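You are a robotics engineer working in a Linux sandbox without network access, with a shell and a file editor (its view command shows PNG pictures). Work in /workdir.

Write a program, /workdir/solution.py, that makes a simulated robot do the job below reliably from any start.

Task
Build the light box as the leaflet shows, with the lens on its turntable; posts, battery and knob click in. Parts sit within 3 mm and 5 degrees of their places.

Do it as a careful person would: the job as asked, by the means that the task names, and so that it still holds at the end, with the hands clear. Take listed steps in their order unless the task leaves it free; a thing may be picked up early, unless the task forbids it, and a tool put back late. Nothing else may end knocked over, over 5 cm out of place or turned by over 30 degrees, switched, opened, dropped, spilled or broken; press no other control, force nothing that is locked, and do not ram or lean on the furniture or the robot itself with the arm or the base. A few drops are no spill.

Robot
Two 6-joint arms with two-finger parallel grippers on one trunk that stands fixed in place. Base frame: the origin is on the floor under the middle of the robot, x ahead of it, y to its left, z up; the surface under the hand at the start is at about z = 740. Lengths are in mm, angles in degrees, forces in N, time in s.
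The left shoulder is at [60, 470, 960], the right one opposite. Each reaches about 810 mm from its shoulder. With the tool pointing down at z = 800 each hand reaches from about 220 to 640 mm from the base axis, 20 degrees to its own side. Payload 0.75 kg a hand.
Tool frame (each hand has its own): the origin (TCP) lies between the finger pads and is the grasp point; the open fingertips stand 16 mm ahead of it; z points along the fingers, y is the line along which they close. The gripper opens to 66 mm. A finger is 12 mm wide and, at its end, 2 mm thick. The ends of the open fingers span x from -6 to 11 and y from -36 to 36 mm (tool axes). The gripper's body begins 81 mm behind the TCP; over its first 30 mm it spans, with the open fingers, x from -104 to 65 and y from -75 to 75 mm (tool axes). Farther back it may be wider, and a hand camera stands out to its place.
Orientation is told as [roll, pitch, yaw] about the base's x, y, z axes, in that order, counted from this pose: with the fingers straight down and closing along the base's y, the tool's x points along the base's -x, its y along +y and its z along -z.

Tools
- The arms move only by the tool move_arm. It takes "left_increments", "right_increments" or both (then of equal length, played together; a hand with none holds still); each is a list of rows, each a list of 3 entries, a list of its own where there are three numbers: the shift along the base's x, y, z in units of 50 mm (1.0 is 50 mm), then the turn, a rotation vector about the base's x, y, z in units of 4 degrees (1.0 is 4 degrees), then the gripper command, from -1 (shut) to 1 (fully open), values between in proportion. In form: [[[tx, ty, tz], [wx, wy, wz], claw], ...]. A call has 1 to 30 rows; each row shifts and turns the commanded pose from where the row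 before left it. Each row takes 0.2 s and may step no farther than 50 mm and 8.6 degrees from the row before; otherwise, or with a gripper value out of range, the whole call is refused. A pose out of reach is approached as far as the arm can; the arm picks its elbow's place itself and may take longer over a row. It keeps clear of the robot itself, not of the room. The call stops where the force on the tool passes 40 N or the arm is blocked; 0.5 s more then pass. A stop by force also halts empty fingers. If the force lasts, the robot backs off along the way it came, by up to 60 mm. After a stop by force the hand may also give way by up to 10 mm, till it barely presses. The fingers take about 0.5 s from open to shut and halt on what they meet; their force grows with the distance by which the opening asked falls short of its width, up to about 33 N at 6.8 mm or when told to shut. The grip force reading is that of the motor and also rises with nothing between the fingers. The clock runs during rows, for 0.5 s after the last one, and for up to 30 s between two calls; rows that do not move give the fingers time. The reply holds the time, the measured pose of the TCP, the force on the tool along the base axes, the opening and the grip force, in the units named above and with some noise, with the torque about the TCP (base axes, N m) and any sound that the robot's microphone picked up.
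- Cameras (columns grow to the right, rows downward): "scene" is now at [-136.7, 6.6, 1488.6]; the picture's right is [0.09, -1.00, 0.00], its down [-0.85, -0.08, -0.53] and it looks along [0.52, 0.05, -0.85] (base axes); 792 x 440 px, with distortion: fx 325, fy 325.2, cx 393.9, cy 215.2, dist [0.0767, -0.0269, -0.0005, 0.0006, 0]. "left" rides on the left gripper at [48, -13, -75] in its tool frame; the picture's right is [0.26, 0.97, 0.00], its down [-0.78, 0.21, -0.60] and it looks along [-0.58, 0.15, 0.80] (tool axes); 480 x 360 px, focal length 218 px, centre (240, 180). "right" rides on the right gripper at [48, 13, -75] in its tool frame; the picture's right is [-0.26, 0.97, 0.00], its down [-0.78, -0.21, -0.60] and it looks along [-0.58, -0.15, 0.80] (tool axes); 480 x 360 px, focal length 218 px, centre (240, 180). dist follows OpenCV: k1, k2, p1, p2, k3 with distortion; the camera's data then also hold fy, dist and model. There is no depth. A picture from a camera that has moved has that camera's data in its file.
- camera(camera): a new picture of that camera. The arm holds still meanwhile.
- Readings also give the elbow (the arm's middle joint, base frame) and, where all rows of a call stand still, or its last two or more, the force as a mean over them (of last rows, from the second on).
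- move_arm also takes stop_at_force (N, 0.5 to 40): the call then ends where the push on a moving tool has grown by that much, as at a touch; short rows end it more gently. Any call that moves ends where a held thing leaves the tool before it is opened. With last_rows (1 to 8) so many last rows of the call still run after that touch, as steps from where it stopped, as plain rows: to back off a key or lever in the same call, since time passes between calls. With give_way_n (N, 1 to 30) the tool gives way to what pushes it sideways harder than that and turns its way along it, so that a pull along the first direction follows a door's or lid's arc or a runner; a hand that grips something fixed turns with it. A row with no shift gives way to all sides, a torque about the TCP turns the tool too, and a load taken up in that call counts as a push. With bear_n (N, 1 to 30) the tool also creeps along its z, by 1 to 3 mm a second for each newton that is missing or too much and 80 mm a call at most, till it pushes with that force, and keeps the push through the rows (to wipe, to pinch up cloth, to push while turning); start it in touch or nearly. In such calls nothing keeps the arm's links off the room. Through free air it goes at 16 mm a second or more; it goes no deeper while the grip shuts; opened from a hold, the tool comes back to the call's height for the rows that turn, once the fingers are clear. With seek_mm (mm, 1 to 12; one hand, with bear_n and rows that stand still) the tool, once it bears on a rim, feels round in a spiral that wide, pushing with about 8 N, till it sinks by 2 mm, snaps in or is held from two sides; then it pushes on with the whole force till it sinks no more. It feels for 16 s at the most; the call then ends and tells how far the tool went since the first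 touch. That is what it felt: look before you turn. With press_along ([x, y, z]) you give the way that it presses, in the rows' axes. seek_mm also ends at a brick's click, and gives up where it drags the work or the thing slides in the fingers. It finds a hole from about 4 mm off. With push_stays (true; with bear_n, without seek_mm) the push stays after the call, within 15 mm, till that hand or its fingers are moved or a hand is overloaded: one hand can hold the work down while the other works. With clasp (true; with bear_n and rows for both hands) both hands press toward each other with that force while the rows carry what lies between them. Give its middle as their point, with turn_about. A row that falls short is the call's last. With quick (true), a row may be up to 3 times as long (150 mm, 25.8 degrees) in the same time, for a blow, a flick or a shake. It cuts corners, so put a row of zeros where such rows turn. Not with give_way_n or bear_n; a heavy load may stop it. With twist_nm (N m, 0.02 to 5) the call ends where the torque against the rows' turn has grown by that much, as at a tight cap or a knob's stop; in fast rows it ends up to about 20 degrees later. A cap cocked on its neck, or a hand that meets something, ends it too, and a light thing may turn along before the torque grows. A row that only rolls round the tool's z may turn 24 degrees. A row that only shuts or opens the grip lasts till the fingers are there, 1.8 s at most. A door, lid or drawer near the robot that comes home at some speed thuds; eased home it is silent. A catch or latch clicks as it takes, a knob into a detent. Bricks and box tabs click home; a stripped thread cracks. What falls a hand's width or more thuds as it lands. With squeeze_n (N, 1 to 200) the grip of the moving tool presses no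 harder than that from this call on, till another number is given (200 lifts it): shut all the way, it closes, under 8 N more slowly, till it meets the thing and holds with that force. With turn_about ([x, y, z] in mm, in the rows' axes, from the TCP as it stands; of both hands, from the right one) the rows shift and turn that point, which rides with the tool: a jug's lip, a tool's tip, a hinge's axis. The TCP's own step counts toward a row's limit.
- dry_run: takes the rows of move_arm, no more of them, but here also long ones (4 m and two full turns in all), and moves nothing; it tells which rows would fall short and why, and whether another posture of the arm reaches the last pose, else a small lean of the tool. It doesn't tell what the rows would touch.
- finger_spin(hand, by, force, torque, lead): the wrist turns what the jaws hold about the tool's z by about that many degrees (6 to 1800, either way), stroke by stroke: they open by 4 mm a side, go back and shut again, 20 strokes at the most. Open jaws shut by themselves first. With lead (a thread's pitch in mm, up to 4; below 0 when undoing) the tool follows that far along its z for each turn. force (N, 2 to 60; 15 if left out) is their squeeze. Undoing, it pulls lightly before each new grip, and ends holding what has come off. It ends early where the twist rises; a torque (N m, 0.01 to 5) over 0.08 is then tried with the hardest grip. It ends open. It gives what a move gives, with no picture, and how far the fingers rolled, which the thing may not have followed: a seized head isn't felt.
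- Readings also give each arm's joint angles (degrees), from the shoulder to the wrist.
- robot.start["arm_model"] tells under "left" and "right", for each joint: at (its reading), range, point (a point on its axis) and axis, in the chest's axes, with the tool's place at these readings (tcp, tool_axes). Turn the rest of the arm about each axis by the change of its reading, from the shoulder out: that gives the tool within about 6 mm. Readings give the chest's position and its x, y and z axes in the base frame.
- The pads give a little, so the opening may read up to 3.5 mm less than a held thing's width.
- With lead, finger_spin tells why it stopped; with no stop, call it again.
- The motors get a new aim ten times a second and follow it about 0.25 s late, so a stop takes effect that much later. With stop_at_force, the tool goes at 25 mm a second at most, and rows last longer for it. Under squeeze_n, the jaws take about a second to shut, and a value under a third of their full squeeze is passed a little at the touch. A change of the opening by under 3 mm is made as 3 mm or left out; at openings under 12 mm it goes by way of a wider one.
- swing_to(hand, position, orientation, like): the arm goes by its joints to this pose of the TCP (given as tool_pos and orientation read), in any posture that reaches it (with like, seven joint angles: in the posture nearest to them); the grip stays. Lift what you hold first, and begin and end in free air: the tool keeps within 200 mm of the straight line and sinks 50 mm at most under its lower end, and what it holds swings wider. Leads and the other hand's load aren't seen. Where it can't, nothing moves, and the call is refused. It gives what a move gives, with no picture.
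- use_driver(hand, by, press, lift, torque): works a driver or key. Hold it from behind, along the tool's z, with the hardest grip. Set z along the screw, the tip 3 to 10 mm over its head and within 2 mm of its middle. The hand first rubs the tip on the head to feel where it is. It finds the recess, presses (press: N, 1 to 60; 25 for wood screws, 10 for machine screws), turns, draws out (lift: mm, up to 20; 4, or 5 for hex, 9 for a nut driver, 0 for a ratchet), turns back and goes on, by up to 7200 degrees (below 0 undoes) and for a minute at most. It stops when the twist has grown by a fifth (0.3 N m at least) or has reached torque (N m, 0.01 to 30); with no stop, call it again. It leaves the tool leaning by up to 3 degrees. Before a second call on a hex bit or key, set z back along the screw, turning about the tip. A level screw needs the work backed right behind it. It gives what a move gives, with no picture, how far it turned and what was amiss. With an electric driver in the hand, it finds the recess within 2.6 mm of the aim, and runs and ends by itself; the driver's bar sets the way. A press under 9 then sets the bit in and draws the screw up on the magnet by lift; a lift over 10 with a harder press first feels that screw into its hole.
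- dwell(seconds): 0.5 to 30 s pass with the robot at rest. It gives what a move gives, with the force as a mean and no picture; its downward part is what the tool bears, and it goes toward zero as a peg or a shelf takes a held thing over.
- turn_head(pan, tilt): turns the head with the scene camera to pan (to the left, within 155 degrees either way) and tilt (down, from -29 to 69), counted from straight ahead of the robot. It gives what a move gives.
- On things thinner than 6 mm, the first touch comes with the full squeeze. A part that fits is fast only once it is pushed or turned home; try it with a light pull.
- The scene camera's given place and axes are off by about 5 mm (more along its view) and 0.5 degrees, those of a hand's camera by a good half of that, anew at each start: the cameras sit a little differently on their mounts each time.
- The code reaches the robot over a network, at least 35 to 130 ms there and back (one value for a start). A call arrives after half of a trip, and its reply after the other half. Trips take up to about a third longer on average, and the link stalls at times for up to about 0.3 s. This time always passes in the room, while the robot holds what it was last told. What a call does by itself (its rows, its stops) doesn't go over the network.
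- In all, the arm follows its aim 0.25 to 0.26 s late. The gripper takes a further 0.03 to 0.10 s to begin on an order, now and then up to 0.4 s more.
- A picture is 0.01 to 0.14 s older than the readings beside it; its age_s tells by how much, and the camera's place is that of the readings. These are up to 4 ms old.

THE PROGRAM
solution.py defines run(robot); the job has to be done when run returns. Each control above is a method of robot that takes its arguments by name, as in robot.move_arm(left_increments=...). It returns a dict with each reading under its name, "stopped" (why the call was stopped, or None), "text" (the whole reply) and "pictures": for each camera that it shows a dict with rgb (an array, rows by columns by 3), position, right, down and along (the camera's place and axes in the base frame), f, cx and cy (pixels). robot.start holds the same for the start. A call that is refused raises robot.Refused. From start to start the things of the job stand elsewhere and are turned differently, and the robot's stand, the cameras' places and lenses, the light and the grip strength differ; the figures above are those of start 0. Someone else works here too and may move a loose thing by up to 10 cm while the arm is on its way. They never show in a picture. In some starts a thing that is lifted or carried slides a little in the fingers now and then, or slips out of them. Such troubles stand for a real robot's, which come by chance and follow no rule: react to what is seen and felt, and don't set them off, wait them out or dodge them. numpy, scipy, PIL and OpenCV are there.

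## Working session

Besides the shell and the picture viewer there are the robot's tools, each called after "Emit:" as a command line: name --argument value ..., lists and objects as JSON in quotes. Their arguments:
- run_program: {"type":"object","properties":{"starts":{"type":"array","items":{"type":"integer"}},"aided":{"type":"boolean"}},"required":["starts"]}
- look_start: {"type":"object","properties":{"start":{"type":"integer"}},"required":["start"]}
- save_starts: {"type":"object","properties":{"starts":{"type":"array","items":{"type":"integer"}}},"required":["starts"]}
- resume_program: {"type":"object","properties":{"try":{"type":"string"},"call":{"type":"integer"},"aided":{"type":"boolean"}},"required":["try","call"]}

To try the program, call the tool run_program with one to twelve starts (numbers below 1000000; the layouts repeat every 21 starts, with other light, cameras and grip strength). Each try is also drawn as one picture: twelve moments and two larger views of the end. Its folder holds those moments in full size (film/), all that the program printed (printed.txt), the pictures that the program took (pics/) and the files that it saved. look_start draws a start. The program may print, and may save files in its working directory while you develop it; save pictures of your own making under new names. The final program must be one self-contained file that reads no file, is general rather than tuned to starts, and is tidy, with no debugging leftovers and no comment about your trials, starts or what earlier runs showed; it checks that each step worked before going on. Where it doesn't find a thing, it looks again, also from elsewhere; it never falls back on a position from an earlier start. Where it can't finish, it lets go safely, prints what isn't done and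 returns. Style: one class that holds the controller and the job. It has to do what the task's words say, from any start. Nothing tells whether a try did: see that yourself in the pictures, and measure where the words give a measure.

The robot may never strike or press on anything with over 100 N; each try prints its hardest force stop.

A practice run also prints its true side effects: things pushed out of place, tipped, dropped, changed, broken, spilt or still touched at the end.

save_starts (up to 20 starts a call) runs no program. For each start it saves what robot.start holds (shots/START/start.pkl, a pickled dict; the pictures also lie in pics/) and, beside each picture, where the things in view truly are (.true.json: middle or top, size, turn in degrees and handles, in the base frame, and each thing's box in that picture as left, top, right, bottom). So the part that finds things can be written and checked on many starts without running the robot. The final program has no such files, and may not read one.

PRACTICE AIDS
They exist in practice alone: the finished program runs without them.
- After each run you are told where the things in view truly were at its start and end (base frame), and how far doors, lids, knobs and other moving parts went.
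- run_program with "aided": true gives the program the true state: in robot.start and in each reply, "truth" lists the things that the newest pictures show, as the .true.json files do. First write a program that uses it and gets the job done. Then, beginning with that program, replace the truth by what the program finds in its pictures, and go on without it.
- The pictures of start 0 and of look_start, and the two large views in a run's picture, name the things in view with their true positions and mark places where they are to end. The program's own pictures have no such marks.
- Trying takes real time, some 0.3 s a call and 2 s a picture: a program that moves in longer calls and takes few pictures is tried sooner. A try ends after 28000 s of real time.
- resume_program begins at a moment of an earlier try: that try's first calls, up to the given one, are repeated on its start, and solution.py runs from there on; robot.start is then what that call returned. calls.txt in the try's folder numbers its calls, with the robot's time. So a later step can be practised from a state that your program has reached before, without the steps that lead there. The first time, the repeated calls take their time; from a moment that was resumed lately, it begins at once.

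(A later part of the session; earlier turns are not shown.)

```bash
cd /workdir; cat src/1_*.py src/2_*.py
```

```text
"""Builds the light box in the leaflet's order.

Every thing is a model with edges and solids. A Kalman filter fits the edges to the pictures and so
finds the parts, their seat in the fingers and the arms' own errors. Grips, viewpoints and paths are
searched against the solids. Lengths are in mm, angles in degrees, forces in N.
"""
from types import SimpleNamespace as Record

import cv2
import numpy as np
from scipy.optimize import linprog
from scipy.spatial.transform import Rotation

# ---------------------------------------------------------------- frames

X, Y, Z = np.eye(3)
RAD = np.pi / 180


def frame(position=(0, 0, 0), axes=np.eye(3)):
    position, axes = np.asarray(position, float), np.asarray(axes, float)
    T = np.zeros(np.broadcast_shapes(position.shape[:-1], axes.shape[:-2]) + (4, 4))
    T[..., :3, :3], T[..., :3, 3], T[..., 3, 3] = axes, position, 1
    return T


def shift(x=0, y=0, z=0):
    return frame(np.stack(np.broadcast_arrays(x, y, z), -1))


def spin(axis, angle):
    K = np.cross(np.eye(3), axis)
    angle = np.asarray(angle, float)[..., None, None] * RAD
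    return frame(axes=np.eye(3) + np.sin(angle) * K + (1 - np.cos(angle)) * (K @ K))


def twist(step):
    """The frame that a shift and a rotation vector (six numbers) lead to."""
    step = np.asarray(step, float)
    return frame(step[..., :3], Rotation.from_rotvec(step[..., 3:] * RAD).as_matrix())


def untwist(T):
    return np.concatenate([T[..., :3, 3], Rotation.from_matrix(T[..., :3, :3]).as_rotvec() / RAD], -1)


def inv(T):
    back = np.swapaxes(T[..., :3, :3], -1, -2)
    return frame(-(back @ T[..., :3, 3:])[..., 0], back)


def put(T, points):
    return np.asarray(points, float) @ np.swapaxes(T[..., :3, :3], -1, -2) + T[..., None, :3, 3]


def adjoint(T):
    """Carries a small step of the frame T into the frame in which T is given."""
    R = T[:3, :3]
    return np.block([[R, np.cross(np.eye(3), T[:3, 3]) @ R * RAD], [np.zeros((3, 3)), R]])


def norm(v):
    return np.linalg.norm(v, axis=-1)


def unit(v):
    v = np.asarray(v, float)
    return v / np.maximum(norm(v), 1e-9)[..., None]


def dot(a, b):
    return np.sum(a * b, -1)


def grid(*ranges):
    return np.stack(np.meshgrid(*ranges, indexing="ij"), -1).reshape(-1, len(ranges)).astype(float)


def each(A, B):
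    """All products of a frame of A and a frame of B."""
    return (A.reshape(-1, 1, 4, 4) @ B.reshape(1, -1, 4, 4)).reshape(-1, 4, 4)


def pointing(azimuth, tilt, roll=0):
    """Tool axes with the fingers tilted from straight down toward an azimuth."""
    return spin(Z, azimuth) @ spin(Y, 180 - np.asarray(tilt, float)) @ spin(Z, roll)


# ---------------------------------------------------------------- the robot

UPPER_ARM, FOREARM, HAND = np.hypot(60, 300), 300.0, 200.0
ELBOW_KINK = np.arctan2(60, 300) / RAD
LOWEST_JOINTS = np.array([-60, -90, 25, -168, 13, -168])
HIGHEST_JOINTS = np.array([150, 66, 160, 168, 116, 168])
JOINT_AXES = (Z, Y, Y, Z, Y, Z)
LEVERS = np.array([9, 9, 7, 3.5, 4, 2.5])  # mm that a degree of each joint moves the hand
STIFFNESS = np.array([8, 4.5, 6.5, 2, 2.2, 1])  # N m per degree
WIDEST = 66.0
PAD = np.array([3.5, 0, 9])  # middle between the pads, in the tool frame
TIP = np.array([4, 0, 16.5])
STAND_OFF = 45.0
PARKED = np.array([12.0, -21, 113, 0, 88, 12])


def links(side, q):
    """The frames of the six joints; the last one is the tool's."""
    waist = shift(60, -470 * side, 960) @ spin(Z, side * q[..., 0])
    shoulder = waist @ spin(Y, q[..., 1])
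    elbow = shoulder @ shift(60, 0, 300) @ spin(Y, q[..., 2])
    roll = elbow @ shift(z=FOREARM) @ spin(Z, side * q[..., 3])
    wrist = roll @ spin(Y, q[..., 4])
    return waist, shoulder, elbow, roll, wrist, wrist @ spin(Z, side * q[..., 5]) @ shift(z=HAND)


def joints_for(side, T):
    """Joint angles for tool frames; out of reach they are those of the stretched arm."""
    wrist = T[..., :3, 3] - HAND * T[..., :3, 2] - [60, -470 * side, 960]
    reach = np.clip(norm(wrist), 20, UPPER_ARM + FOREARM - 1e-3)
    azimuth = np.arctan2(wrist[..., 1], wrist[..., 0]) / RAD
    pitch = np.arctan2(norm(wrist[..., :2]), wrist[..., 2]) / RAD
    lift = np.arccos((UPPER_ARM**2 + reach**2 - FOREARM**2) / (2 * UPPER_ARM * reach)) / RAD
    bend = np.arccos((reach**2 - UPPER_ARM**2 - FOREARM**2) / (2 * UPPER_ARM * FOREARM)) / RAD
    M = spin(Y, lift - pitch - bend) @ spin(Z, -azimuth) @ T
    return np.stack([side * azimuth, pitch - lift - ELBOW_KINK, bend + ELBOW_KINK,
                     side * np.arctan2(M[..., 1, 2], M[..., 0, 2]) / RAD,
                     np.arccos(np.clip(M[..., 2, 2], -1, 1)) / RAD,
                     side * np.arctan2(M[..., 2, 1], -M[..., 2, 0]) / RAD], -1)


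def joint_steps(side, q, into):
    """The step of the frame `into` that a degree of each joint makes, as columns."""
    back = inv(into)
    return np.stack([adjoint(back @ link)[:, 3:] @ axis * (side if axis is Z else 1)
                     for link, axis in zip(links(side, q), JOINT_AXES)], 1)


def outreach(q):
    """How far the wrist stands out from the shoulder, which has to bear it."""
    return (UPPER_ARM * np.sin((q[..., 1] + ELBOW_KINK) * RAD) + FOREARM * np.sin((q[..., 1] + q[..., 2]) * RAD))[..., None]


def slack(q):
    """Half the band in which friction holds each joint."""
    return [0.14, 0, 0.47, 0.2, 0.26, 0.1] + outreach(q) * [0, 0.00195, 0, 0, 0, 0]


def sag(q):
    """How far the middle of that band lies from the joint's order."""
    return outreach(q) * [0, 0.0022, 0.0014, 0, 0, 0]


def strides(side, q):
    """The steps between postures, as shares of the most that one row may take."""
    tools = links(side, q)[-1]
    steps = untwist(inv(tools[:-1]) @ tools[1:])
    return np.maximum(norm(steps[:, :3]) / 50, norm(steps[:, 3:]) / 8.6)


def paced(side, path):
    """One posture for each row along a path of postures, slow near its corners."""
    rows = []
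    for a, b in zip(path, path[1:]):
        q = np.linspace(a, b, 41)
        steps = strides(side, q)
        gone = np.cumsum(steps)
        speed = np.minimum(0.2 + 0.8 * np.minimum(gone, gone[-1] - gone), 0.72)
        times = np.maximum(steps / speed, np.abs(b - a).max() / 360)
        times = np.r_[0, np.cumsum(times + 1e-6)]
        shares = np.interp(np.linspace(0, times[-1], 1 + int(np.ceil(times[-1])))[1:], times, np.linspace(0, 1, 41))
        rows.append(a + shares[:, None] * (b - a))
    return np.vstack(rows)


def camera_mount(side):
    axes = [[-0.2561 * side, -0.7759, -0.5767], [0.9666, -0.2055 * side, -0.1528 * side], [0, -0.5965, 0.8026]]
    return frame([48.3, 12.8 * side, -74.5], Rotation.from_matrix(axes).as_matrix())


def hand_balls(side):
    """Balls that fill the shut hand: x, y, z, radius, and the way that each goes as it opens."""
    balls = []
    for z in (15, 10.5, 4, -4, -14, -27, -43, -60):
        back = (16.5 - z) / 66
        radius = 1 + 12 * back
        balls += [(x, way * (6 * back + radius), z, radius, way)
                  for x in (-1 - 24 * back + radius, 9 + 13 * back - radius) for way in (-1, 1)]
    balls += [(17, 20 * way, -66, 17, way) for way in (-1, 1)]
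    balls += [(x, y, -94, 16, 0) for x in (-20, 7) for y in range(-63, 64, 21)]
    balls += [(52, 13 * side, -84, 14, 0), (32, 6 * side, -95, 11, 0), (-55, 0, -115, 25, 0), (-85, 0, -108, 27, 0),
              (-98, 0, -126, 28, 0), (0, 0, -128, 27, 0), (0, 0, -165, 36, 0), (0, 0, -200, 40, 0)]
    return np.array(balls, float)


# Corners of a finger, y counted outward from its pad: the tip, the two long edges, the root.
FINGER = np.array([(8.7, 0.36, 17.1), (-1, 0, 15.9), (-25.9, 6.8, -52.1), (20, 28.4, -42.7)])
FINGER_ROOT = np.array([(33, 8, -54), (33, 40, -54), (-35, 9, -78), (-20, 50, -78), (20, 5, -66)])


def finger_edges(gap):
    rows = []
    for way in (-1, 1):
        corners = (FINGER + [0, gap / 2, 0]) * [1, way, 1]
        inside = corners.mean(0) + [0, 10 * way, -10]
        for a, b, count, first, last in ((0, 1, 4, 0.2, 0.8), (1, 2, 14, 0.05, 0.9), (0, 3, 10, 0.04, 0.6)):
            along = unit(corners[b] - corners[a])
            for point in np.linspace(corners[a], corners[b], 101)[np.linspace(100 * first, 100 * last, count, dtype=int)]:
                rows.append(np.r_[point, along, along, unit(point - inside), DARKER])
    return np.array(rows)


# ---------------------------------------------------------------- shapes
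# An edge row is a point, its tangent, the normals of the two faces that meet there, and a mark:
# the first face is brighter or darker than what lies beyond, either may be, or the surface is curved
# and shows an edge only in outline. A solid is a middle, half sizes, and whether it is round.

BRIGHTER, DARKER, PLAIN, CURVED = 1, -1, 0, 2


def line(a, b, face, beyond, mark=PLAIN, step=5.0):
    a, b = np.array(a, float), np.array(b, float)
    count = max(3, round(norm(b - a) / step))
    points = a + (b - a) * (np.arange(count)[:, None] + 1) / (count + 1)
    return np.hstack([points, np.tile(np.r_[unit(b - a), face, beyond, mark], (count, 1))])


def rim(x0, x1, y0, y1, z, face=Z, mark=PLAIN, hole=False, step=5.0):
    corners = [(x0, y0, z), (x1, y0, z), (x1, y1, z), (x0, y1, z), (x0, y0, z)]
    return np.vstack([line(a, b, face, -out if hole else out, mark, step)
                      for a, b, out in zip(corners, corners[1:], (-Y, X, Y, -X))])


def box_edges(x, y, z0, z1, step=5.0):
    uprights = [line((a * x, b * y, z0), (a * x, b * y, z1), a * X, b * Y, step=step) for a in (-1, 1) for b in (-1, 1)]
    return np.vstack([rim(-x, x, -y, y, z1, step=step), rim(-x, x, -y, y, z0, -Z, step=step)] + uprights)


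def circle(radius, z, face=Z, mark=PLAIN, hole=False, x=0, y=0):
    count = int(np.clip(2.5 * radius, 10, 48))
    turns = spin(Z, np.arange(count) * 360 / count)
    out, along = turns[:, :3, 0], turns[:, :3, 1]
    return np.hstack([out * radius + [x, y, z], along, np.tile(face, (count, 1)), -out if hole else out,
                      np.full((count, 1), mark)])


def barrel(radius, z0, z1, x=0, y=0):
    rows = []
    for turn in spin(Z, np.arange(0, 360, 15)):
        out, along = turn[:3, 0], turn[:3, 1] * np.tan(7.5 * RAD)
        foot = out * radius + [x, y, 0]
        rows.append(line(foot + z0 * Z, foot + z1 * Z, unit(out + along), unit(out - along), CURVED, 3))
    return np.vstack(rows)


def moved(T, edges):
    turned = [edges[:, k:k + 3] @ T[:3, :3].T for k in (3, 6, 9)]
    return np.hstack([put(T, edges[:, :3])] + turned + [edges[:, 12:]])


def block(x0, x1, y0, y1, z0, z1):
    return (x0 + x1) / 2, (y0 + y1) / 2, (z0 + z1) / 2, (x1 - x0) / 2, (y1 - y0) / 2, (z1 - z0) / 2, 0


def drum(radius, z0, z1, x=0, y=0):
    return x, y, (z0 + z1) / 2, radius, radius, (z1 - z0) / 2, 1


def filling(solids):
    """Balls (x, y, z, radius) that roughly fill solids."""
    balls = []
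    for solid in solids:
        half, least = solid[3:6], solid[3:6].min()
        ranges = [np.linspace(least - h, h - least, 1 + int(np.ceil((h - least) / 10))) for h in half]
        centres = grid(*ranges)
        if solid[6]:
            centres[:, :2] *= np.minimum(1, (half[0] - least) / np.maximum(norm(centres[:, :2]), 1e-6))[:, None]
        balls.append(np.c_[centres + solid[:3], np.full(len(centres), 1.15 * least)])
    return np.vstack(balls)


def arrange(placed):
    """Packs (frame, solids) pairs for the distance and ray tests."""
    back = inv(np.concatenate([T @ frame(solids[:, :3]) for T, solids in placed])).astype(np.float32)
    sizes = np.vstack([solids for _, solids in placed]).astype(np.float32)
    return Record(axes=back[:, :3, :3].transpose(1, 2, 0), origin=back[:, :3, 3].T, half=sizes[:, 3:6].T,
                  round=sizes[:, 6] > 0)


def distance(points, room):
    """From each point to the nearest solid; negative inside."""
    flat = points.reshape(-1, 3).astype(np.float32)
    nearest = np.empty(len(flat))
    for at in range(0, len(flat), 2000):
        x, y, z = (np.abs(flat[at:at + 2000] @ axes + origin) for axes, origin in zip(room.axes, room.origin))
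        x[:, room.round] = np.hypot(x[:, room.round], y[:, room.round])
        y[:, room.round] = 0
        x, y, z = x - room.half[0], y - room.half[1], z - room.half[2]
        inside = np.minimum(np.maximum(np.maximum(x, y), z).min(1), 0)
        outside = np.maximum(x, 0)**2 + np.maximum(y, 0)**2 + np.maximum(z, 0)**2
        nearest[at:at + 2000] = np.sqrt(outside.min(1)) + inside
    return nearest.reshape(points.shape[:-1])


def hidden(eyes, points, room, balls):
    """Whether solids or balls stand between eyes and points."""
    eyes, points = np.broadcast_arrays(eyes, points)
    shape = points.shape[:-1]
    start, ray = points.reshape(-1, 3), (eyes - points).reshape(-1, 3)
    length, ray = norm(ray)[:, None], unit(ray)
    o = [start @ axes + origin for axes, origin in zip(room.axes, room.origin)]
    d = [ray @ axes + 1e-9 for axes in room.axes]
    half = room.half - 0.4
    enter = [(-np.sign(d[k]) * half[k] - o[k]) / d[k] for k in range(3)]
    leave = [(np.sign(d[k]) * half[k] - o[k]) / d[k] for k in range(3)]
    a, b = d[0]**2 + d[1]**2, o[0] * d[0] + o[1] * d[1]
    chord = np.sqrt(np.maximum(b * b - a * (o[0]**2 + o[1]**2 - half[0]**2), 0))
    first = np.maximum(np.where(room.round, (-b - chord) / a, np.maximum(enter[0], enter[1])), enter[2])
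    last = np.minimum(np.where(room.round, (-b + chord) / a, np.minimum(leave[0], leave[1])), leave[2])
    behind = ((first < last) & (first > 0) & (first < length)).any(1)
    along = ray @ balls[:, :3].T - dot(ray, start)[:, None]
    apart = dot(balls[:, :3], balls[:, :3]) - 2 * start @ balls[:, :3].T + dot(start, start)[:, None] - along**2
    behind |= ((along > 0) & (along < length) & (apart < balls[:, 3]**2)).any(1)
    return behind.reshape(shape)


# ---------------------------------------------------------------- the kit
# The deck's frame lies on its top at the centre pin, x toward the leaflet. A part's frame lies at its
# foot, z up as it is built in.

DECK_HEIGHT, TABLE_TOP, BOARD_TOP = 768.0, -28.0, -20.0
WORK_AREA = grid(np.arange(-210, 270, 3), np.arange(-500, 460, 3))
SEARCH_PLACES = [(160, 220), (160, 80), (160, -120), (20, 150), (-120, -280), (60, -300), (-140, 0), (20, 300)]
BOARD_MIDDLE = (15, 10, 0)
NEAREST_DECK = 375.0  # any nearer, and the board would meet the robot's stand
SPAN, POST_HEIGHT, RAIL_HEIGHT, TURNTABLE_TOP = 95.0, 140.0, 12.0, 26.0
SHAFT, POCKET = (-11.0, -134.0, 0.0), (37.0, -134.0, -11.0)
CORNERS = [(SPAN, -SPAN), (SPAN, SPAN), (-SPAN, -SPAN), (-SPAN, SPAN)]
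DECK_SOLIDS = np.array([
    block(-160, 200, -400, 400, -60, BOARD_TOP), block(-110, 110, -110, 110, -40, 0),
    block(-29, 74, -155, -100, -40, 0), block(-121, -89, 144, 366, -40, -2), block(-3, 13, 181, 339, -40, 5),
    block(107, 123, 181, 339, -40, 5), drum(3.5, -5, 13), drum(3, -5, 10, *SHAFT[:2])])
DECK_EDGES = np.vstack(
    [rim(-110, 110, -110, 110, 0, mark=BRIGHTER, step=6)]
    + [rim(x - 6.3, x + 6.3, y - 6.3, y + 6.3, 0, mark=BRIGHTER, hole=True) for x, y in CORNERS]
    + [line((-29, -155, 0), (74, -155, 0), Z, -Y), line((-29, -155, 0), (-29, -112, 0), Z, -X),
       line((74, -155, 0), (74, -112, 0), Z, X)])
LEAFLET = shift(222, 0, TABLE_TOP) @ spin(Y, 27), np.array([block(0, 60, -200, 300, 0, 330)])
SURROUNDINGS = np.array([block(-500, 1500, -1200, 1200, 500, 740), block(-500, 195, -700, 700, 500, 810)]
                        + [drum(r, 700, top, 60, y) for r, top in ((130, 830), (60, 980)) for y in (-470, 470)])


def pinches(points, closing, width, cost):
    """Grips at points of a part, closing along one of its axes and coming from all round that axis."""
    along = X if closing is Z else -Z
    turns = frame(axes=np.c_[np.cross(closing, along), closing, along]) @ spin(Z, [0, 180])
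    frames = each(frame(points), each(turns, spin(Y, np.arange(0, 360, 7.5)))) @ frame(-PAD)
    return frames, np.full(len(frames), float(width)), cost(put(frames, [PAD])[:, 0], frames[:, :3, 2])


def kind(name, solids, edges, grips, turns, tint=(0, 0, 0), **traits):
    """A sort of part. `turns` is how many ways round its z it fits."""
    solids = np.array(solids, float)
    frames, widths, costs = (np.concatenate(column) for column in zip(*grips))
    balls = hand_balls(1)
    balls[:, 3] += np.where(balls[:, 4] == 0, 5, -0.5)
    points = put(frames, balls[:, :3] + (widths[:, None] / 2 * balls[:, 4])[..., None] * Y)
    keep = (distance(points, arrange([(frame(), solids)])) > balls[:, 3]).all(1)
    if turns > 1:
        keep &= frames[:, :3, 1].sum(1) > 0
    defaults = dict(colour=None, clicks=False, set_down=False, rise=25.0, rests=[frame()], feet=np.zeros((1, 3)),
                    play=2.0, nearest=120, sights=circle(solids[0, 3] + 2, 2)[:, :3])
    return Record(name=name, solids=solids, edges=np.vstack(edges), balls=filling(solids), tint=unit(tint),
                  grips=frames[keep], widths=widths[keep], costs=costs[keep], middle=solids[0, :3],
                  turns=spin(Z, np.arange(turns) * 360 / turns), **{**defaults, **traits})


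def slant(direction):
    return np.arccos(np.clip(-direction[:, 2], -1, 1)) / RAD


def post_edges():
    side = [line((10, 10, 0), (10, 10, POST_HEIGHT), X, Y), line((6, 6, -14), (6, 6, 0), X, Y, step=3)]
    for way in (-1, 1):
        side += [line((10, 2.6 * way, 0), (10, 2.6 * way, POST_HEIGHT), X, -way * Y, BRIGHTER, 10),
                 line((10, 2.6 * way, 0), (10, 10 * way, 0), -Z, X),
                 line((10, 2.6 * way, POST_HEIGHT), (10, 10 * way, POST_HEIGHT), Z, X)]
    return [moved(turn, np.vstack(side)) for turn in spin(Z, [0, 90, 180, 270])]


def beam(name, half_length, half_width, height, pins, **traits):
    holes = [circle(4.25, height, mark=BRIGHTER, hole=True, x=x) for x in (-SPAN, SPAN)]
    return kind(name, [block(-half_length, half_length, -half_width, half_width, 0, height)]
                + [drum(3, height - 1, height + 11, x) for x in pins],
                [box_edges(half_length, half_width, 0, height)] + holes,
                [pinches(grid(np.arange(-84, 85, 12), [0], [10]), Y, 2 * half_width,
                         lambda at, way: (at[:, 0] / 35)**2 + (slant(way) / 60)**2)], 2, entry=11.0,
                feet=grid([-SPAN, SPAN], [0], [0]), play=2.4, nearest=170, sights=grid([-95, -60, 0, 60, 95], [-13, 13], [-12, 6]), **traits)


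def panel(name, **traits):
    points = np.vstack([grid(np.arange(-72, 73, 12), [0], [125]), grid([-77, 77], [0], [35, 65, 95])])
    return kind(name, [block(-89, 89, -1.5, 1.5, 0, 137)], [box_edges(89, 1.5, 0, 137, 6)],
                [pinches(points, Y, 3, lambda at, way: (at[:, 0] / 40)**2 + (slant(way) / 70)**2)], 2,
                entry=POST_HEIGHT, rise=150.0, nearest=170, sights=grid([-85, -45, 0, 45, 85], [-3, 3], [0, 30]),
                feet=grid([-87, 87], [0], [0]), play=1.3, **traits)


TURNTABLE = kind("turntable", [drum(29, 13.5, 24), drum(17.5, 0, 14)],
                 [circle(29, 24), circle(29, 13.5, -Z), barrel(29, 13.5, 24), circle(17.5, 0.3, -Z), barrel(17.5, 0, 13)],
                 [pinches([(0, 0, 19)], Y, 58, lambda at, way: (slant(way) / 40)**2)], 24, (-1, -1, -1),
                 colour="dark", entry=11.0, set_down=True)
LENS = kind("lens", [drum(24.4, 0, 46)], [circle(24.2, 44.2), circle(24.4, 37.5, mark=BRIGHTER), barrel(24.4, 14, 34)],
            [pinches([(0, 0, 28), (0, 0, 36)], Y, 49, lambda at, way: (slant(way) / 40)**2)], 24, (-1, -1, -1),
            colour="red ring", entry=0.0, set_down=True)
KNOB = kind("knob", [drum(11, 0, 18)], [circle(11, 18), circle(11, 0, -Z), barrel(11, 0, 18)],
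            [pinches([(0, 0, 12)], Y, 22, lambda at, way: (slant(way) / 40)**2)], 24, (1, -0.3, -0.7),
            colour="orange", entry=10.0, clicks=True, set_down=True)
BATTERY = kind("battery", [block(-28, 28, -13, 13, 0, 64)], [box_edges(28, 13, 0, 64, 4)],
               [pinches(grid([0], [0, -4], [18, 32, 46]), X, 56, lambda at, way: (at[:, 2] / 16 - 2)**2 - at[:, 1] / 4),
                pinches(grid([0], [0], [32, 50]), Y, 26, lambda at, way: (slant(way) / 60)**2),
                pinches(grid([-12, 0, 12], [-5], [32]), Z, 64, lambda at, way: 7 + np.abs(at[:, 0]) / 12)], 1, (-1, 0.6, -0.4),
               colour="green", entry=11.0, clicks=True, set_down=True, rise=35.0, rests=[spin(X, -90)])
POST = kind("post", [block(-10, 10, -10, 10, 0, POST_HEIGHT), block(-6, 6, -6, 6, -16, 1),
                     drum(3.1, POST_HEIGHT - 1, POST_HEIGHT + 11)], post_edges(),
            [pinches(grid([0], [0], [45, 65, 85, 105, 125]), Y, 20,
                     lambda at, way: ((at[:, 2] - 100) / 50)**2 + ((slant(way) - 50) / 35)**2)], 4,
            entry=16.0, clicks=True, rise=40.0, feet=grid([0], [0], [-16]), sights=grid([-11, 11], [-11, 11], [-20, 0, 30]))
BACKDROP = panel("backdrop", tint=(-1, -0.2, 0.6), colour="blue")
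DIFFUSER = panel("diffuser")
RAIL = beam("rail", 106, 9, RAIL_HEIGHT, (-50, 50), tint=(-1, -1, -1), colour="dark")
BAR = beam("light bar", 107, 11, 13, (), tint=(0.6, 0.2, -1), colour="gold")

# The leaflet's steps: a sort of part and its place on the deck.
STEPS = ([(TURNTABLE, shift(z=TURNTABLE_TOP - 24)), (LENS, shift(z=TURNTABLE_TOP)), (KNOB, frame(SHAFT)), (BATTERY, frame(POCKET))]
         + [(POST, shift(x, y)) for x, y in CORNERS]
         + [(BACKDROP, shift(SPAN) @ spin(Z, 90)), (DIFFUSER, shift(y=-SPAN)), (DIFFUSER, shift(y=SPAN))]
         + [(RAIL, shift(0, y, POST_HEIGHT)) for y in (SPAN, -SPAN)]
         + [(BAR, shift(x, 0, POST_HEIGHT + RAIL_HEIGHT) @ spin(Z, 90)) for x in (50, -50)])
# Where the racks on the work board hold their parts.
RACKED = ([(POST, shift(-105, y, -2)) for y in (165, 225, 285, 345)] + [(BACKDROP, shift(60, 200, -17))]
          + [(DIFFUSER, shift(60, y, -17)) for y in (260, 320)])


def ground(points):
    """Height of table, board, deck or rack under points in the deck's frame."""
    solids = DECK_SOLIDS[DECK_SOLIDS[:, 6] == 0]
    over = (np.abs(points[..., None, :2] - solids[:, :2]) <= solids[:, 3:5]).all(-1)
    return np.where(over, solids[:, 2] + solids[:, 5], TABLE_TOP).max(-1)


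def skin(solids, step=3.0):
    """Points spread through solids, out to their surfaces."""
    points = []
    for solid in solids:
        inner = grid(*[np.linspace(-h, h, 2 + int(2 * h / step)) for h in solid[3:6]])
        if solid[6]:
            inner[:, :2] *= np.minimum(1, solid[3] / np.maximum(norm(inner[:, :2]), 1e-6))[:, None]
        points.append(inner + solid[:3])
    return np.vstack(points)


def settled(sort, T):
    """The pose in which a part comes to rest from T, and whether it lies near a step in the ground."""
    points = put(T, skin(sort.solids))
    points = points[points[:, 2] < points[:, 2].min() + 1]
    middle = put(T, [sort.middle])[0]
    lever = points[:, :2] - middle[:2]
    rise, along_x, along_y = linprog([1, 0, 0], -np.c_[np.ones(len(points)), lever], points[:, 2] - ground(points),
                                     bounds=[(None, None), (-0.4, 0.4), (-0.4, 0.4)]).x
    about = frame(np.r_[middle[:2], points[:, 2].min()])
    uneven = np.ptp(ground(points[:, None] + grid([-4, 4], [-4, 4], [0]))) > 0
    return about @ twist([0, 0, rise, along_y / RAD, -along_x / RAD, 0]) @ inv(about) @ T, uneven
```

```bash
cd /workdir; cat src/3_*.py src/4_*.py
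```

```text
# ---------------------------------------------------------------- pictures

HUES = {"orange": (0.72, 0.45), "gold": (0.33, 0.9), "green": (-0.5, 0.3), "blue": (-0.35, -0.35), "red": (0.8, 0.1)}


def project(view, points):
    """Pixels of points in the camera's frame."""
    depth = np.maximum(points[..., 2], 1.0)
    x, y = points[..., 0] / depth, points[..., 1] / depth
    if view.dist is not None:
        k1, k2, p1, p2, k3 = view.dist
        r = np.minimum(x * x + y * y, 2.5)
        gain = 1 + r * (k1 + r * (k2 + r * k3))
        x, y = x * gain + 2 * p1 * x * y + p2 * (r + 2 * x * x), y * gain + p1 * (r + 2 * y * y) + 2 * p2 * x * y
    return np.stack([x, y], -1) * view.focal + view.centre


def sample(image, pixels):
    """The image at pixels of any shape; zero outside it."""
    flat = pixels.reshape(-1, 2).astype(np.float32)
    padded = np.vstack([flat, np.zeros((-len(flat) % 1024 + 1024, 2), np.float32)]).reshape(-1, 1024, 2)
    values = cv2.remap(image, padded, None, cv2.INTER_LINEAR)
    return values.reshape((-1,) + image.shape[2:])[:len(flat)].reshape(pixels.shape[:-1] + image.shape[2:])


def blank_out(mask, pixels):
    hull = cv2.convexHull(np.clip(pixels, -4000, 4000).round().astype(np.int32))
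    cv2.fillConvexPoly(mask, hull, 0)


def facing(eye, edges):
    """Which edge rows show toward an eye, and which of them are outline."""
    toward = unit(eye - edges[:, :3])
    a, b = dot(toward, edges[:, 6:9]), dot(toward, edges[:, 9:12])
    outline = (a > 0) != (b > 0)
    return np.where(edges[:, 12] == CURVED, outline, np.maximum(a, b) > 0.05), outline


def marks(view, T, edges, tint):
    """Pixels of edge rows, the direction across them, and the step in colour expected that way."""
    outline = facing(inv(T)[:3, 3], edges)[1]
    signed = np.abs(edges[:, 12]) == 1
    inward = np.where(signed[:, None], -edges[:, 9:12], -edges[:, 6:9] - edges[:, 9:12])
    pixels, ahead, inner = (project(view, put(T, edges[:, :3] + 0.2 * d)) for d in (0, edges[:, 3:6], inward))
    across = unit(ahead - pixels)[:, ::-1] * [-1, 1]
    across *= np.where(dot(across, inner - pixels) < 0, -1, 1)[:, None]
    return pixels, across, np.where(signed[:, None], edges[:, 12:] * unit([1, 1, 1]), outline[:, None] * tint)


def contrast(difference, expected):
    return np.where(expected.any(-1), dot(difference, expected), norm(difference)) / np.sqrt(3)


def pixel_steps(view, T, points, across):
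    """How far each pixel goes across its edge for a step of the body."""
    pixels = project(view, put(T, points))
    slope = np.stack([dot(project(view, put(T, points + 0.1 * d)) - pixels, across) / 0.1 for d in (X, Y, Z)], 1)
    return np.hstack([slope, np.cross(points, slope) * RAD])


def nearest_steps(view, pixels, across, expected, reach):
    """Offset and strength of the likeliest step in colour within reach of each pixel."""
    offsets = np.arange(-reach - 1, reach + 1.01, 0.5)
    along = across[:, ::-1] * [1, -1]
    where = pixels[:, None] + offsets[:, None] * across[:, None]
    profile = sum(sample(view.image, where + k * along[:, None]) for k in (-1, 0, 1)) / 3
    strength = contrast(profile[:, 2:] - profile[:, :-2], expected[:, None])
    before, here, after = strength[:, :-2], strength[:, 1:-1], strength[:, 2:]
    peaks = (here >= before) & (here > after) & (here > 2)
    merit = np.where(peaks, np.sqrt(np.abs(here)) * np.exp(-0.5 * (offsets[2:-2] / (0.8 * reach))**2), 0)
    best = np.arange(len(pixels)), merit.argmax(1)
    a, b, c = before[best], here[best], after[best]
    found = merit[best] > 0
    return np.where(found, offsets[best[1] + 2] + 0.25 * (a - c) / np.minimum(a - 2 * b + c, -1e-6), 0), b * found


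def search_edges(view, T, edges, tint, cov, random):
    """The step of the body, among those that cov allows, that lays its edges best on the picture."""
    edges = edges[::1 + len(edges) // 90]
    pixels, across, expected = marks(view, T, edges, tint)
    root = np.linalg.cholesky(cov)
    spread = np.sqrt(np.mean(norm(pixel_steps(view, T, edges[:, :3], across) @ root)**2))
    best, scale = np.zeros((1, 6)), 1.3
    while spread * scale > 1.2:
        blur = np.clip(spread * scale / 5, 1, 4)
        image = cv2.GaussianBlur(view.image, (0, 0), blur)
        count = 2500 if spread * scale > 4 else 700
        tries = np.vstack([best, best[random.integers(len(best), size=count)] + scale * random.normal(size=(count, 6))])
        pixels = project(view, put(T @ twist(tries @ root.T), edges[:, :3]))
        step = contrast(sample(image, pixels + blur * across) - sample(image, pixels - blur * across), expected)
        merit = (step / (np.abs(step) + 15) * sample(view.free, pixels)).mean(1) - 0.003 * dot(tries, tries)
        best, scale = tries[np.argsort(-merit)[:12]], scale / 2.5
    return best[0] @ root.T


def fit_edges(view, T, edges, tint, cov, step):
    """Refines a step of the body. Gives it with its covariance and the share of edge rows that were met."""
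    prior = np.linalg.inv(cov)
    for reach in (4, 3, 2, 2):
        now = T @ twist(step)
        pixels, across, expected = marks(view, now, edges, tint)
        offset, strength = nearest_steps(view, pixels, across, expected, reach)
        strength *= sample(view.free, pixels) > 0.99
        J, change = pixel_steps(view, now, edges[:, :3], across), np.zeros(6)
        for width in np.array([0.6, 0.4, 0.25, 0.25]) * reach:
            weight = np.minimum(strength / 10, 1) / (1 + ((offset - J @ change) / width)**2)**2 / 0.7**2
            information = prior + J.T @ (J * weight[:, None])
            change = np.linalg.solve(information, J.T @ (weight * offset) - prior @ step)
        step = untwist(twist(step) @ twist(change))
    return step, np.linalg.inv(information), np.mean((strength > 3) & (np.abs(offset - J @ change) < 0.8))


def likeness(view, colour):
    """From 0 to 1, how much each pixel has the colour of a part."""
    brightness = view.image.mean(2)
    bright = view.image[(brightness > np.median(brightness)) & (view.image.max(2) < 250)]
    logs = np.log((view.image + 12) / (np.median(bright, 0) + 12))
    chroma = logs[..., :2] - logs[..., 1:]

    def hue(name):
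        aim = np.array(HUES[name])
        return np.clip(3 * chroma @ aim / dot(aim, aim) - 0.6, 0, 1) * np.clip((unit(chroma) @ unit(aim) - 0.85) / 0.1, 0, 1)

    dark = np.clip(-logs.max(2) / 0.7, 0, 1)
    if colour == "red ring":
        red = hue("red")
        return (np.maximum(dark, red) * cv2.dilate(red, np.ones((view.span, view.span)))).astype(np.float32)
    return (dark if colour == "dark" else hue(colour)).astype(np.float32)


# ---------------------------------------------------------------- the job

DRIFT = [0.7, 0.7, 0.7, 0.15, 0.15, 0.15]  # what an arm's error changes by from posture to posture
SLIDE = [2, 0.5, 2, 0.4, 2, 0.4]  # how a part may shift between the pads
FIXED = [0.01] * 6


def strain(q, leeway=0):
    """Cost of postures; infinite beyond the joints' limits."""
    over = np.stack([(42 - q[..., 2]) / 10, (30 - q[..., 4]) / 8, (q[..., 4] - 105) / 8,
                     (np.abs(q[..., 3]) - 120) / 25, (np.abs(q[..., 5]) - 135) / 20], -1)
    allowed = ((q > LOWEST_JOINTS - leeway) & (q < HIGHEST_JOINTS + leeway)).all(-1)
    return np.where(allowed, (np.maximum(over, 0)**2).sum(-1), np.inf)


def cheapest(costs, surcharge, chunk=48, patience=30):
    """Index and total of the least cost, working out the dear surcharge only where it can matter."""
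    order = np.argsort(costs)[:np.isfinite(costs).sum()]
    best, least = None, np.inf
    for at in range(0, min(len(order), chunk * patience), chunk):
        some = order[at:at + chunk]
        if costs[some[0]] + 0.3 >= least:
            break
        totals = costs[some] + surcharge(some)
        if totals.min() < least:
            best, least = some[totals.argmin()], totals.min()
    return best, least


def apart(a, a_radii, b, b_radii):
    """The least gap between two sets of balls."""
    squares = dot(a, a)[..., :, None] + dot(b, b)[..., None, :] - 2 * a @ np.swapaxes(b, -1, -2)
    return (np.sqrt(np.maximum(squares, 0)) - a_radii[:, None] - b_radii).min((-1, -2))


def opening(width):
    return np.minimum(width + 16, WIDEST)


class LightBoxBuilder:
    """Sees, plans and moves. A step that goes wrong raises RuntimeError and is tried again."""

    def __init__(self, robot):
        self.robot = robot
        self.random = np.random.default_rng(0)
        self.nodes, self.cov = [], np.zeros((0, 0))
        self.arms = [self.new_arm("left", -1), self.new_arm("right", 1)]
        self.head = self.new_node("scene", None, frame(), [5, 5, 8, 0.6, 0.6, 0.6])
        self.deck = self.new_node("deck", None, frame(), FIXED, edges=DECK_EDGES, solids=DECK_SOLIDS)
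        self.table = None
        self.parts = []
        self.clicks = 0
        self.take_readings(robot.start)
        for arm in self.arms:
            self.rest(arm)

    # ------------------------------------------------------------ what is where

    def new_node(self, name, parent, T, spread, **more):
        """A frame that hangs on another one and takes six numbers of the filter's state."""
        at = len(self.cov)
        node = Record(name=name, parent=parent, T=T, at=slice(at, at + 6), arm=None, solids=None, tint=np.zeros(3))
        vars(node).update(more)
        self.cov = np.pad(self.cov, (0, 6))
        self.nodes.append(node)
        self.doubt(node, spread)
        return node

    def new_arm(self, name, side):
        arm = Record(name=name, side=side, offset=np.zeros(6), claw=1.0, load=None, width=0.0, hand=hand_balls(side))
        arm.hand[:, 3] += np.where(arm.hand[:, 4] == 0, 4, 1.2 - arm.hand[:, 2] / 40)
        arm.joints = self.new_node("joints", None, frame(), [1, 1, 1, 2.5, 2.5, 4], arm=arm)
        arm.flange = self.new_node("flange", arm.joints, frame(), [1.5, 1.5, 1.5, 0.3, 0.3, 0.3])
        arm.tool = self.new_node("fingers", arm.flange, frame(), DRIFT, edges=finger_edges(WIDEST))
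        arm.camera = self.new_node(name, arm.tool, camera_mount(side), [2.5, 2.5, 2.5, 0.3, 0.3, 0.3])
        return arm

    def new_part(self, sort, T, spread, racked=False):
        part = self.new_node(sort.name, self.deck, T, spread, kind=sort, edges=sort.edges, solids=sort.solids,
                             tint=sort.tint, place=None, sure=racked, racked=racked)
        self.parts.append(part)
        return part

    def other(self, arm):
        return self.arms[arm is self.arms[0]]

    def posture(self, arm):
        return arm.read + arm.offset

    def world(self, node):
        if node.arm:
            return links(node.arm.side, self.posture(node.arm))[-1]
        return node.T if node.parent is None else self.world(node.parent) @ node.T

    def doubt(self, node, spread, about=frame(), anew=False):
        """Widens, or sets anew, the uncertainty of a node, by spreads along the axes of `about`."""
        if anew:
            self.cov[node.at], self.cov[:, node.at] = 0, 0
        carry = adjoint(about)
        self.cov[node.at, node.at] += carry @ np.diag(np.square(spread)) @ carry.T

    def hang(self, part, parent, spread, about):
        """Makes a part ride with another frame; `about` is given in the base frame."""
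        T = self.world(part)
        part.parent, part.T = parent, inv(self.world(parent)) @ T
        self.doubt(part, spread, inv(T) @ about, anew=True)

    def influence(self, node, into):
        """How the filter's state moves a node, as a step of the frame `into`."""
        A = np.zeros((6, len(self.cov)))
        while node is not None:
            if node.arm:
                A[:, node.at] = joint_steps(node.arm.side, self.posture(node.arm), into)
            else:
                A[:, node.at] = adjoint(inv(into) @ self.world(node))
            node = node.parent
        return A

    def uncertainty(self, part):
        """How far a part's feet may lie, on the level, from where they are thought to be over the deck."""
        spreads = []
        for foot in frame(put(self.world(part), part.kind.feet)):
            A = (self.influence(part, foot) - self.influence(self.deck, foot))[:2]
            spreads.append(np.linalg.eigvalsh(A @ self.cov @ A.T)[-1])
        return np.sqrt(max(spreads))

    def correct(self, change):
        for node in self.nodes:
            if node.arm:
                node.arm.offset = node.arm.offset + change[node.at]
            else:
                node.T = node.T @ twist(change[node.at])

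    def take_readings(self, reply):
        for arm in self.arms:
            axes = Rotation.from_euler("xyz", reply[arm.name + "_orientation"], degrees=True).as_matrix()
            arm.read = joints_for(arm.side, frame(reply[arm.name + "_tool_pos"], axes) @ pointing(0, 0))
            arm.gap = reply[arm.name + "_finger_gap"]

    # ------------------------------------------------------------ seeing

    def take_picture(self, arm=None):
        """A view through a hand's camera, or through the head's."""
        camera = arm.camera if arm else self.head
        picture = self.robot.camera(camera=camera.name)["pictures"][camera.name]
        axes = np.array([picture["right"], picture["down"], picture["along"]]).T
        T = frame(picture["position"], Rotation.from_matrix(axes).as_matrix())
        view = Record(camera=camera, arm=arm, image=cv2.GaussianBlur(picture["rgb"].astype(np.float32), (0, 0), 0.6),
                      focal=np.array([picture["f"], picture.get("fy", picture["f"])]), dist=picture.get("dist"),
                      centre=np.array([picture["cx"], picture["cy"]]) - 0.5)
        view.free = np.pad(np.ones(np.subtract(view.image.shape[:2], 12), np.float32), 6)
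        if arm:
            arm.read = joints_for(arm.side, T @ inv(camera_mount(arm.side)))
        elif self.table is None:
            self.head.T = T
        return view

    def look(self, arm=None, *bodies):
        """Takes a picture and fits the deck and some bodies to it. Gives the view with each body's share of edges met."""
        view = self.take_picture(arm)
        if arm:
            self.mask_fingers(view)
        self.doubt(self.deck, [0.15, 0.15, 0.001, 0.001, 0.001, 0.03])
        view.met = [self.fit(view, body) for body in (self.deck,) + bodies][1:]
        return view

    def mask_fingers(self, view):
        fingers = np.ones_like(view.free)
        for way in (-1, 1):
            corners = (np.vstack([FINGER, FINGER_ROOT]) + [0, view.arm.gap / 2, 0]) * [1, way, 1]
            blank_out(fingers, project(view, put(inv(view.camera.T), corners)))
        view.free *= cv2.erode(fingers, np.ones((7, 7)))

    def blockers(self, but=None):
        """Balls of the arms that may stand in a line of sight."""
        sets = [self.balls(arm, self.posture(arm), arm.gap) for arm in self.arms if arm is not but]
        return np.vstack([np.c_[centres, radii] for centres, radii in sets])

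    def edges_in_view(self, view, body, T):
        edges = body.edges[facing(inv(T)[:3, 3], body.edges)[0]]
        points = put(T, edges[:, :3])
        edges = edges[(points[:, 2] > 15) & (sample(view.free, project(view, points)) > 0.99)]
        if body.solids is not None:
            eye = self.world(view.camera)
            edges = edges[~hidden(eye[:3, 3], put(eye @ T, edges[:, :3]), self.room(), self.blockers(view.arm))]
        return edges

    def fit(self, view, body, least=0.45):
        """Corrects the state by a body's edges in a view, if enough of them are met."""
        def seen():
            return inv(self.world(view.camera)) @ self.world(body)

        T, there = seen(), self.world(body)
        A = self.influence(body, there) - self.influence(view.camera, there)
        cov = A @ self.cov @ A.T + 1e-6 * np.eye(6)
        edges = self.edges_in_view(view, body, T)
        if len(edges) < 12:
            return 0.0
        step = search_edges(view, T, edges, body.tint, cov, self.random)
        edges = self.edges_in_view(view, body, T @ twist(step))
        if len(edges) < 12:
            return 0.0
        step, after, met = fit_edges(view, T, edges, body.tint, cov, step)
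        if met < least or step @ np.linalg.solve(cov, step) > 45:
            return 0.0
        gain = np.linalg.solve(cov, A @ self.cov).T
        for _ in range(3):
            self.correct(gain @ untwist(inv(seen()) @ T @ twist(step)))
        self.cov -= gain @ (cov - after) @ gain.T
        self.cov = (self.cov + self.cov.T) / 2
        return met

    def turn_battery(self, view, part):
        """Tells the battery's ends apart by the seam near its foot, and its faces by the white label."""
        def marks_seen(T):
            to_camera = inv(self.world(view.camera)) @ self.world(part.parent) @ T
            way = np.sign(inv(to_camera)[1, 3])
            points = grid(np.arange(4, 60, 0.5), [13 * way], np.arange(-20, 21, 2))[:, ::-1]
            face = np.log(sample(view.image.sum(2), project(view, put(to_camera, points))) + 30).reshape(-1, 21)
            rows = np.median(face, 1)
            seam = max(min(rows[k - 4], rows[k + 4]) - rows[k] for k in range(8, 17))
            return seam + 0.1 * ((np.percentile(face, 97) - np.median(face) > 0.3) == (way < 0))

        middle = frame(part.kind.middle)
        turns = middle @ each(spin(Y, [0, 90, 180, 270]), spin(Z, [0, 180])) @ inv(middle)
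        turn = max(turns, key=lambda turn: marks_seen(part.T @ turn))
        part.T, carry = part.T @ turn, adjoint(inv(turn))
        self.cov[part.at] = carry @ self.cov[part.at]
        self.cov[:, part.at] = self.cov[:, part.at] @ carry.T

    def unexplained(self, view):
        """The pixels on which neither the robot nor a known raised thing lies."""
        mask, back = view.free.copy(), inv(self.world(view.camera))
        placed = [(self.world(part), part.solids) for part in self.parts]
        for T, solids in placed + [(self.world(self.deck), DECK_SOLIDS[2:] * [1, 1, 0, 1, 1, 0, 1] + [0, 0, -8, 0, 0, 12, 0])]:
            for solid in solids:
                points = put(back @ T, skin([solid + [0, 0, 0, 2, 2, 1, 0]], max(solid[3:6]) / 2))
                if points[:, 2].min() > 10:
                    blank_out(mask, project(view, points))
        balls = self.blockers(view.arm)
        points = put(back, balls[:, :3])
        for pixel, depth, radius in zip(project(view, points), points[:, 2], balls[:, 3]):
            if depth > radius and norm(pixel) < 3000:
                cv2.circle(mask, pixel.round().astype(int), int(view.focal[0] * (radius + 8) / depth) + 1, 0, -1)
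        return mask

    def detect(self, view, sort, spots):
        """The resting pose, at one of some spots of the deck's frame, that best covers a patch of a part's colour."""
        to_camera = inv(self.world(view.camera)) @ self.world(self.deck)
        spots = np.c_[spots, ground(spots)]
        view.span = int(np.clip(90 * view.focal[0] / np.median(norm(put(to_camera, spots))), 5, 200))
        mask = self.unexplained(view)
        layers = np.dstack([likeness(view, sort.colour) * mask, mask])
        best, most = None, 0.0
        for rest in sort.rests:
            body = put(rest, skin(sort.solids[:1] - [0, 0, 0, 1.5, 1.5, 1.5, 0], 5))
            middle = body.mean(0)
            floor = put(rest, skin(sort.solids))[:, 2].min()
            rest, body = shift(-middle[0], -middle[1], -floor) @ rest, body - [middle[0], middle[1], floor]
            inside = body[self.random.permutation(len(body))[:48]]
            half, round_ = np.abs(body[:, :2]).max(0) + 9, sort.solids[0, 6] > 0 and abs(rest[2, 2]) > 0.9
            around = circle(half[0], 0) if round_ else rim(-half[0], half[0], -half[1], half[1], 0, step=half.sum() / 10)
            around = around[:, :3] + [0, 0, body[:, 2].mean()]
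            lit = sample(layers, project(view, put(to_camera, spots + [0, 0, body[:, 2].mean()])))[:, 0]
            near = spots[np.argsort(-lit)[:min(2500, (lit > 0.15).sum())]]
            for yaw in [0] if round_ else np.arange(0, 180, 300 / half.max()):
                poses = frame(near) @ spin(Z, yaw)
                within, without = (sample(layers, project(view, put(to_camera @ poses, points))).mean(1)
                                   for points in (inside, around))
                merit = within[:, 0] / np.maximum(within[:, 1], 0.7) - without[:, 0] / np.maximum(without[:, 1], 0.3)
                if len(near) and merit.max() > most:
                    best, most = poses[merit.argmax()] @ rest, merit.max()
        return best, most
```

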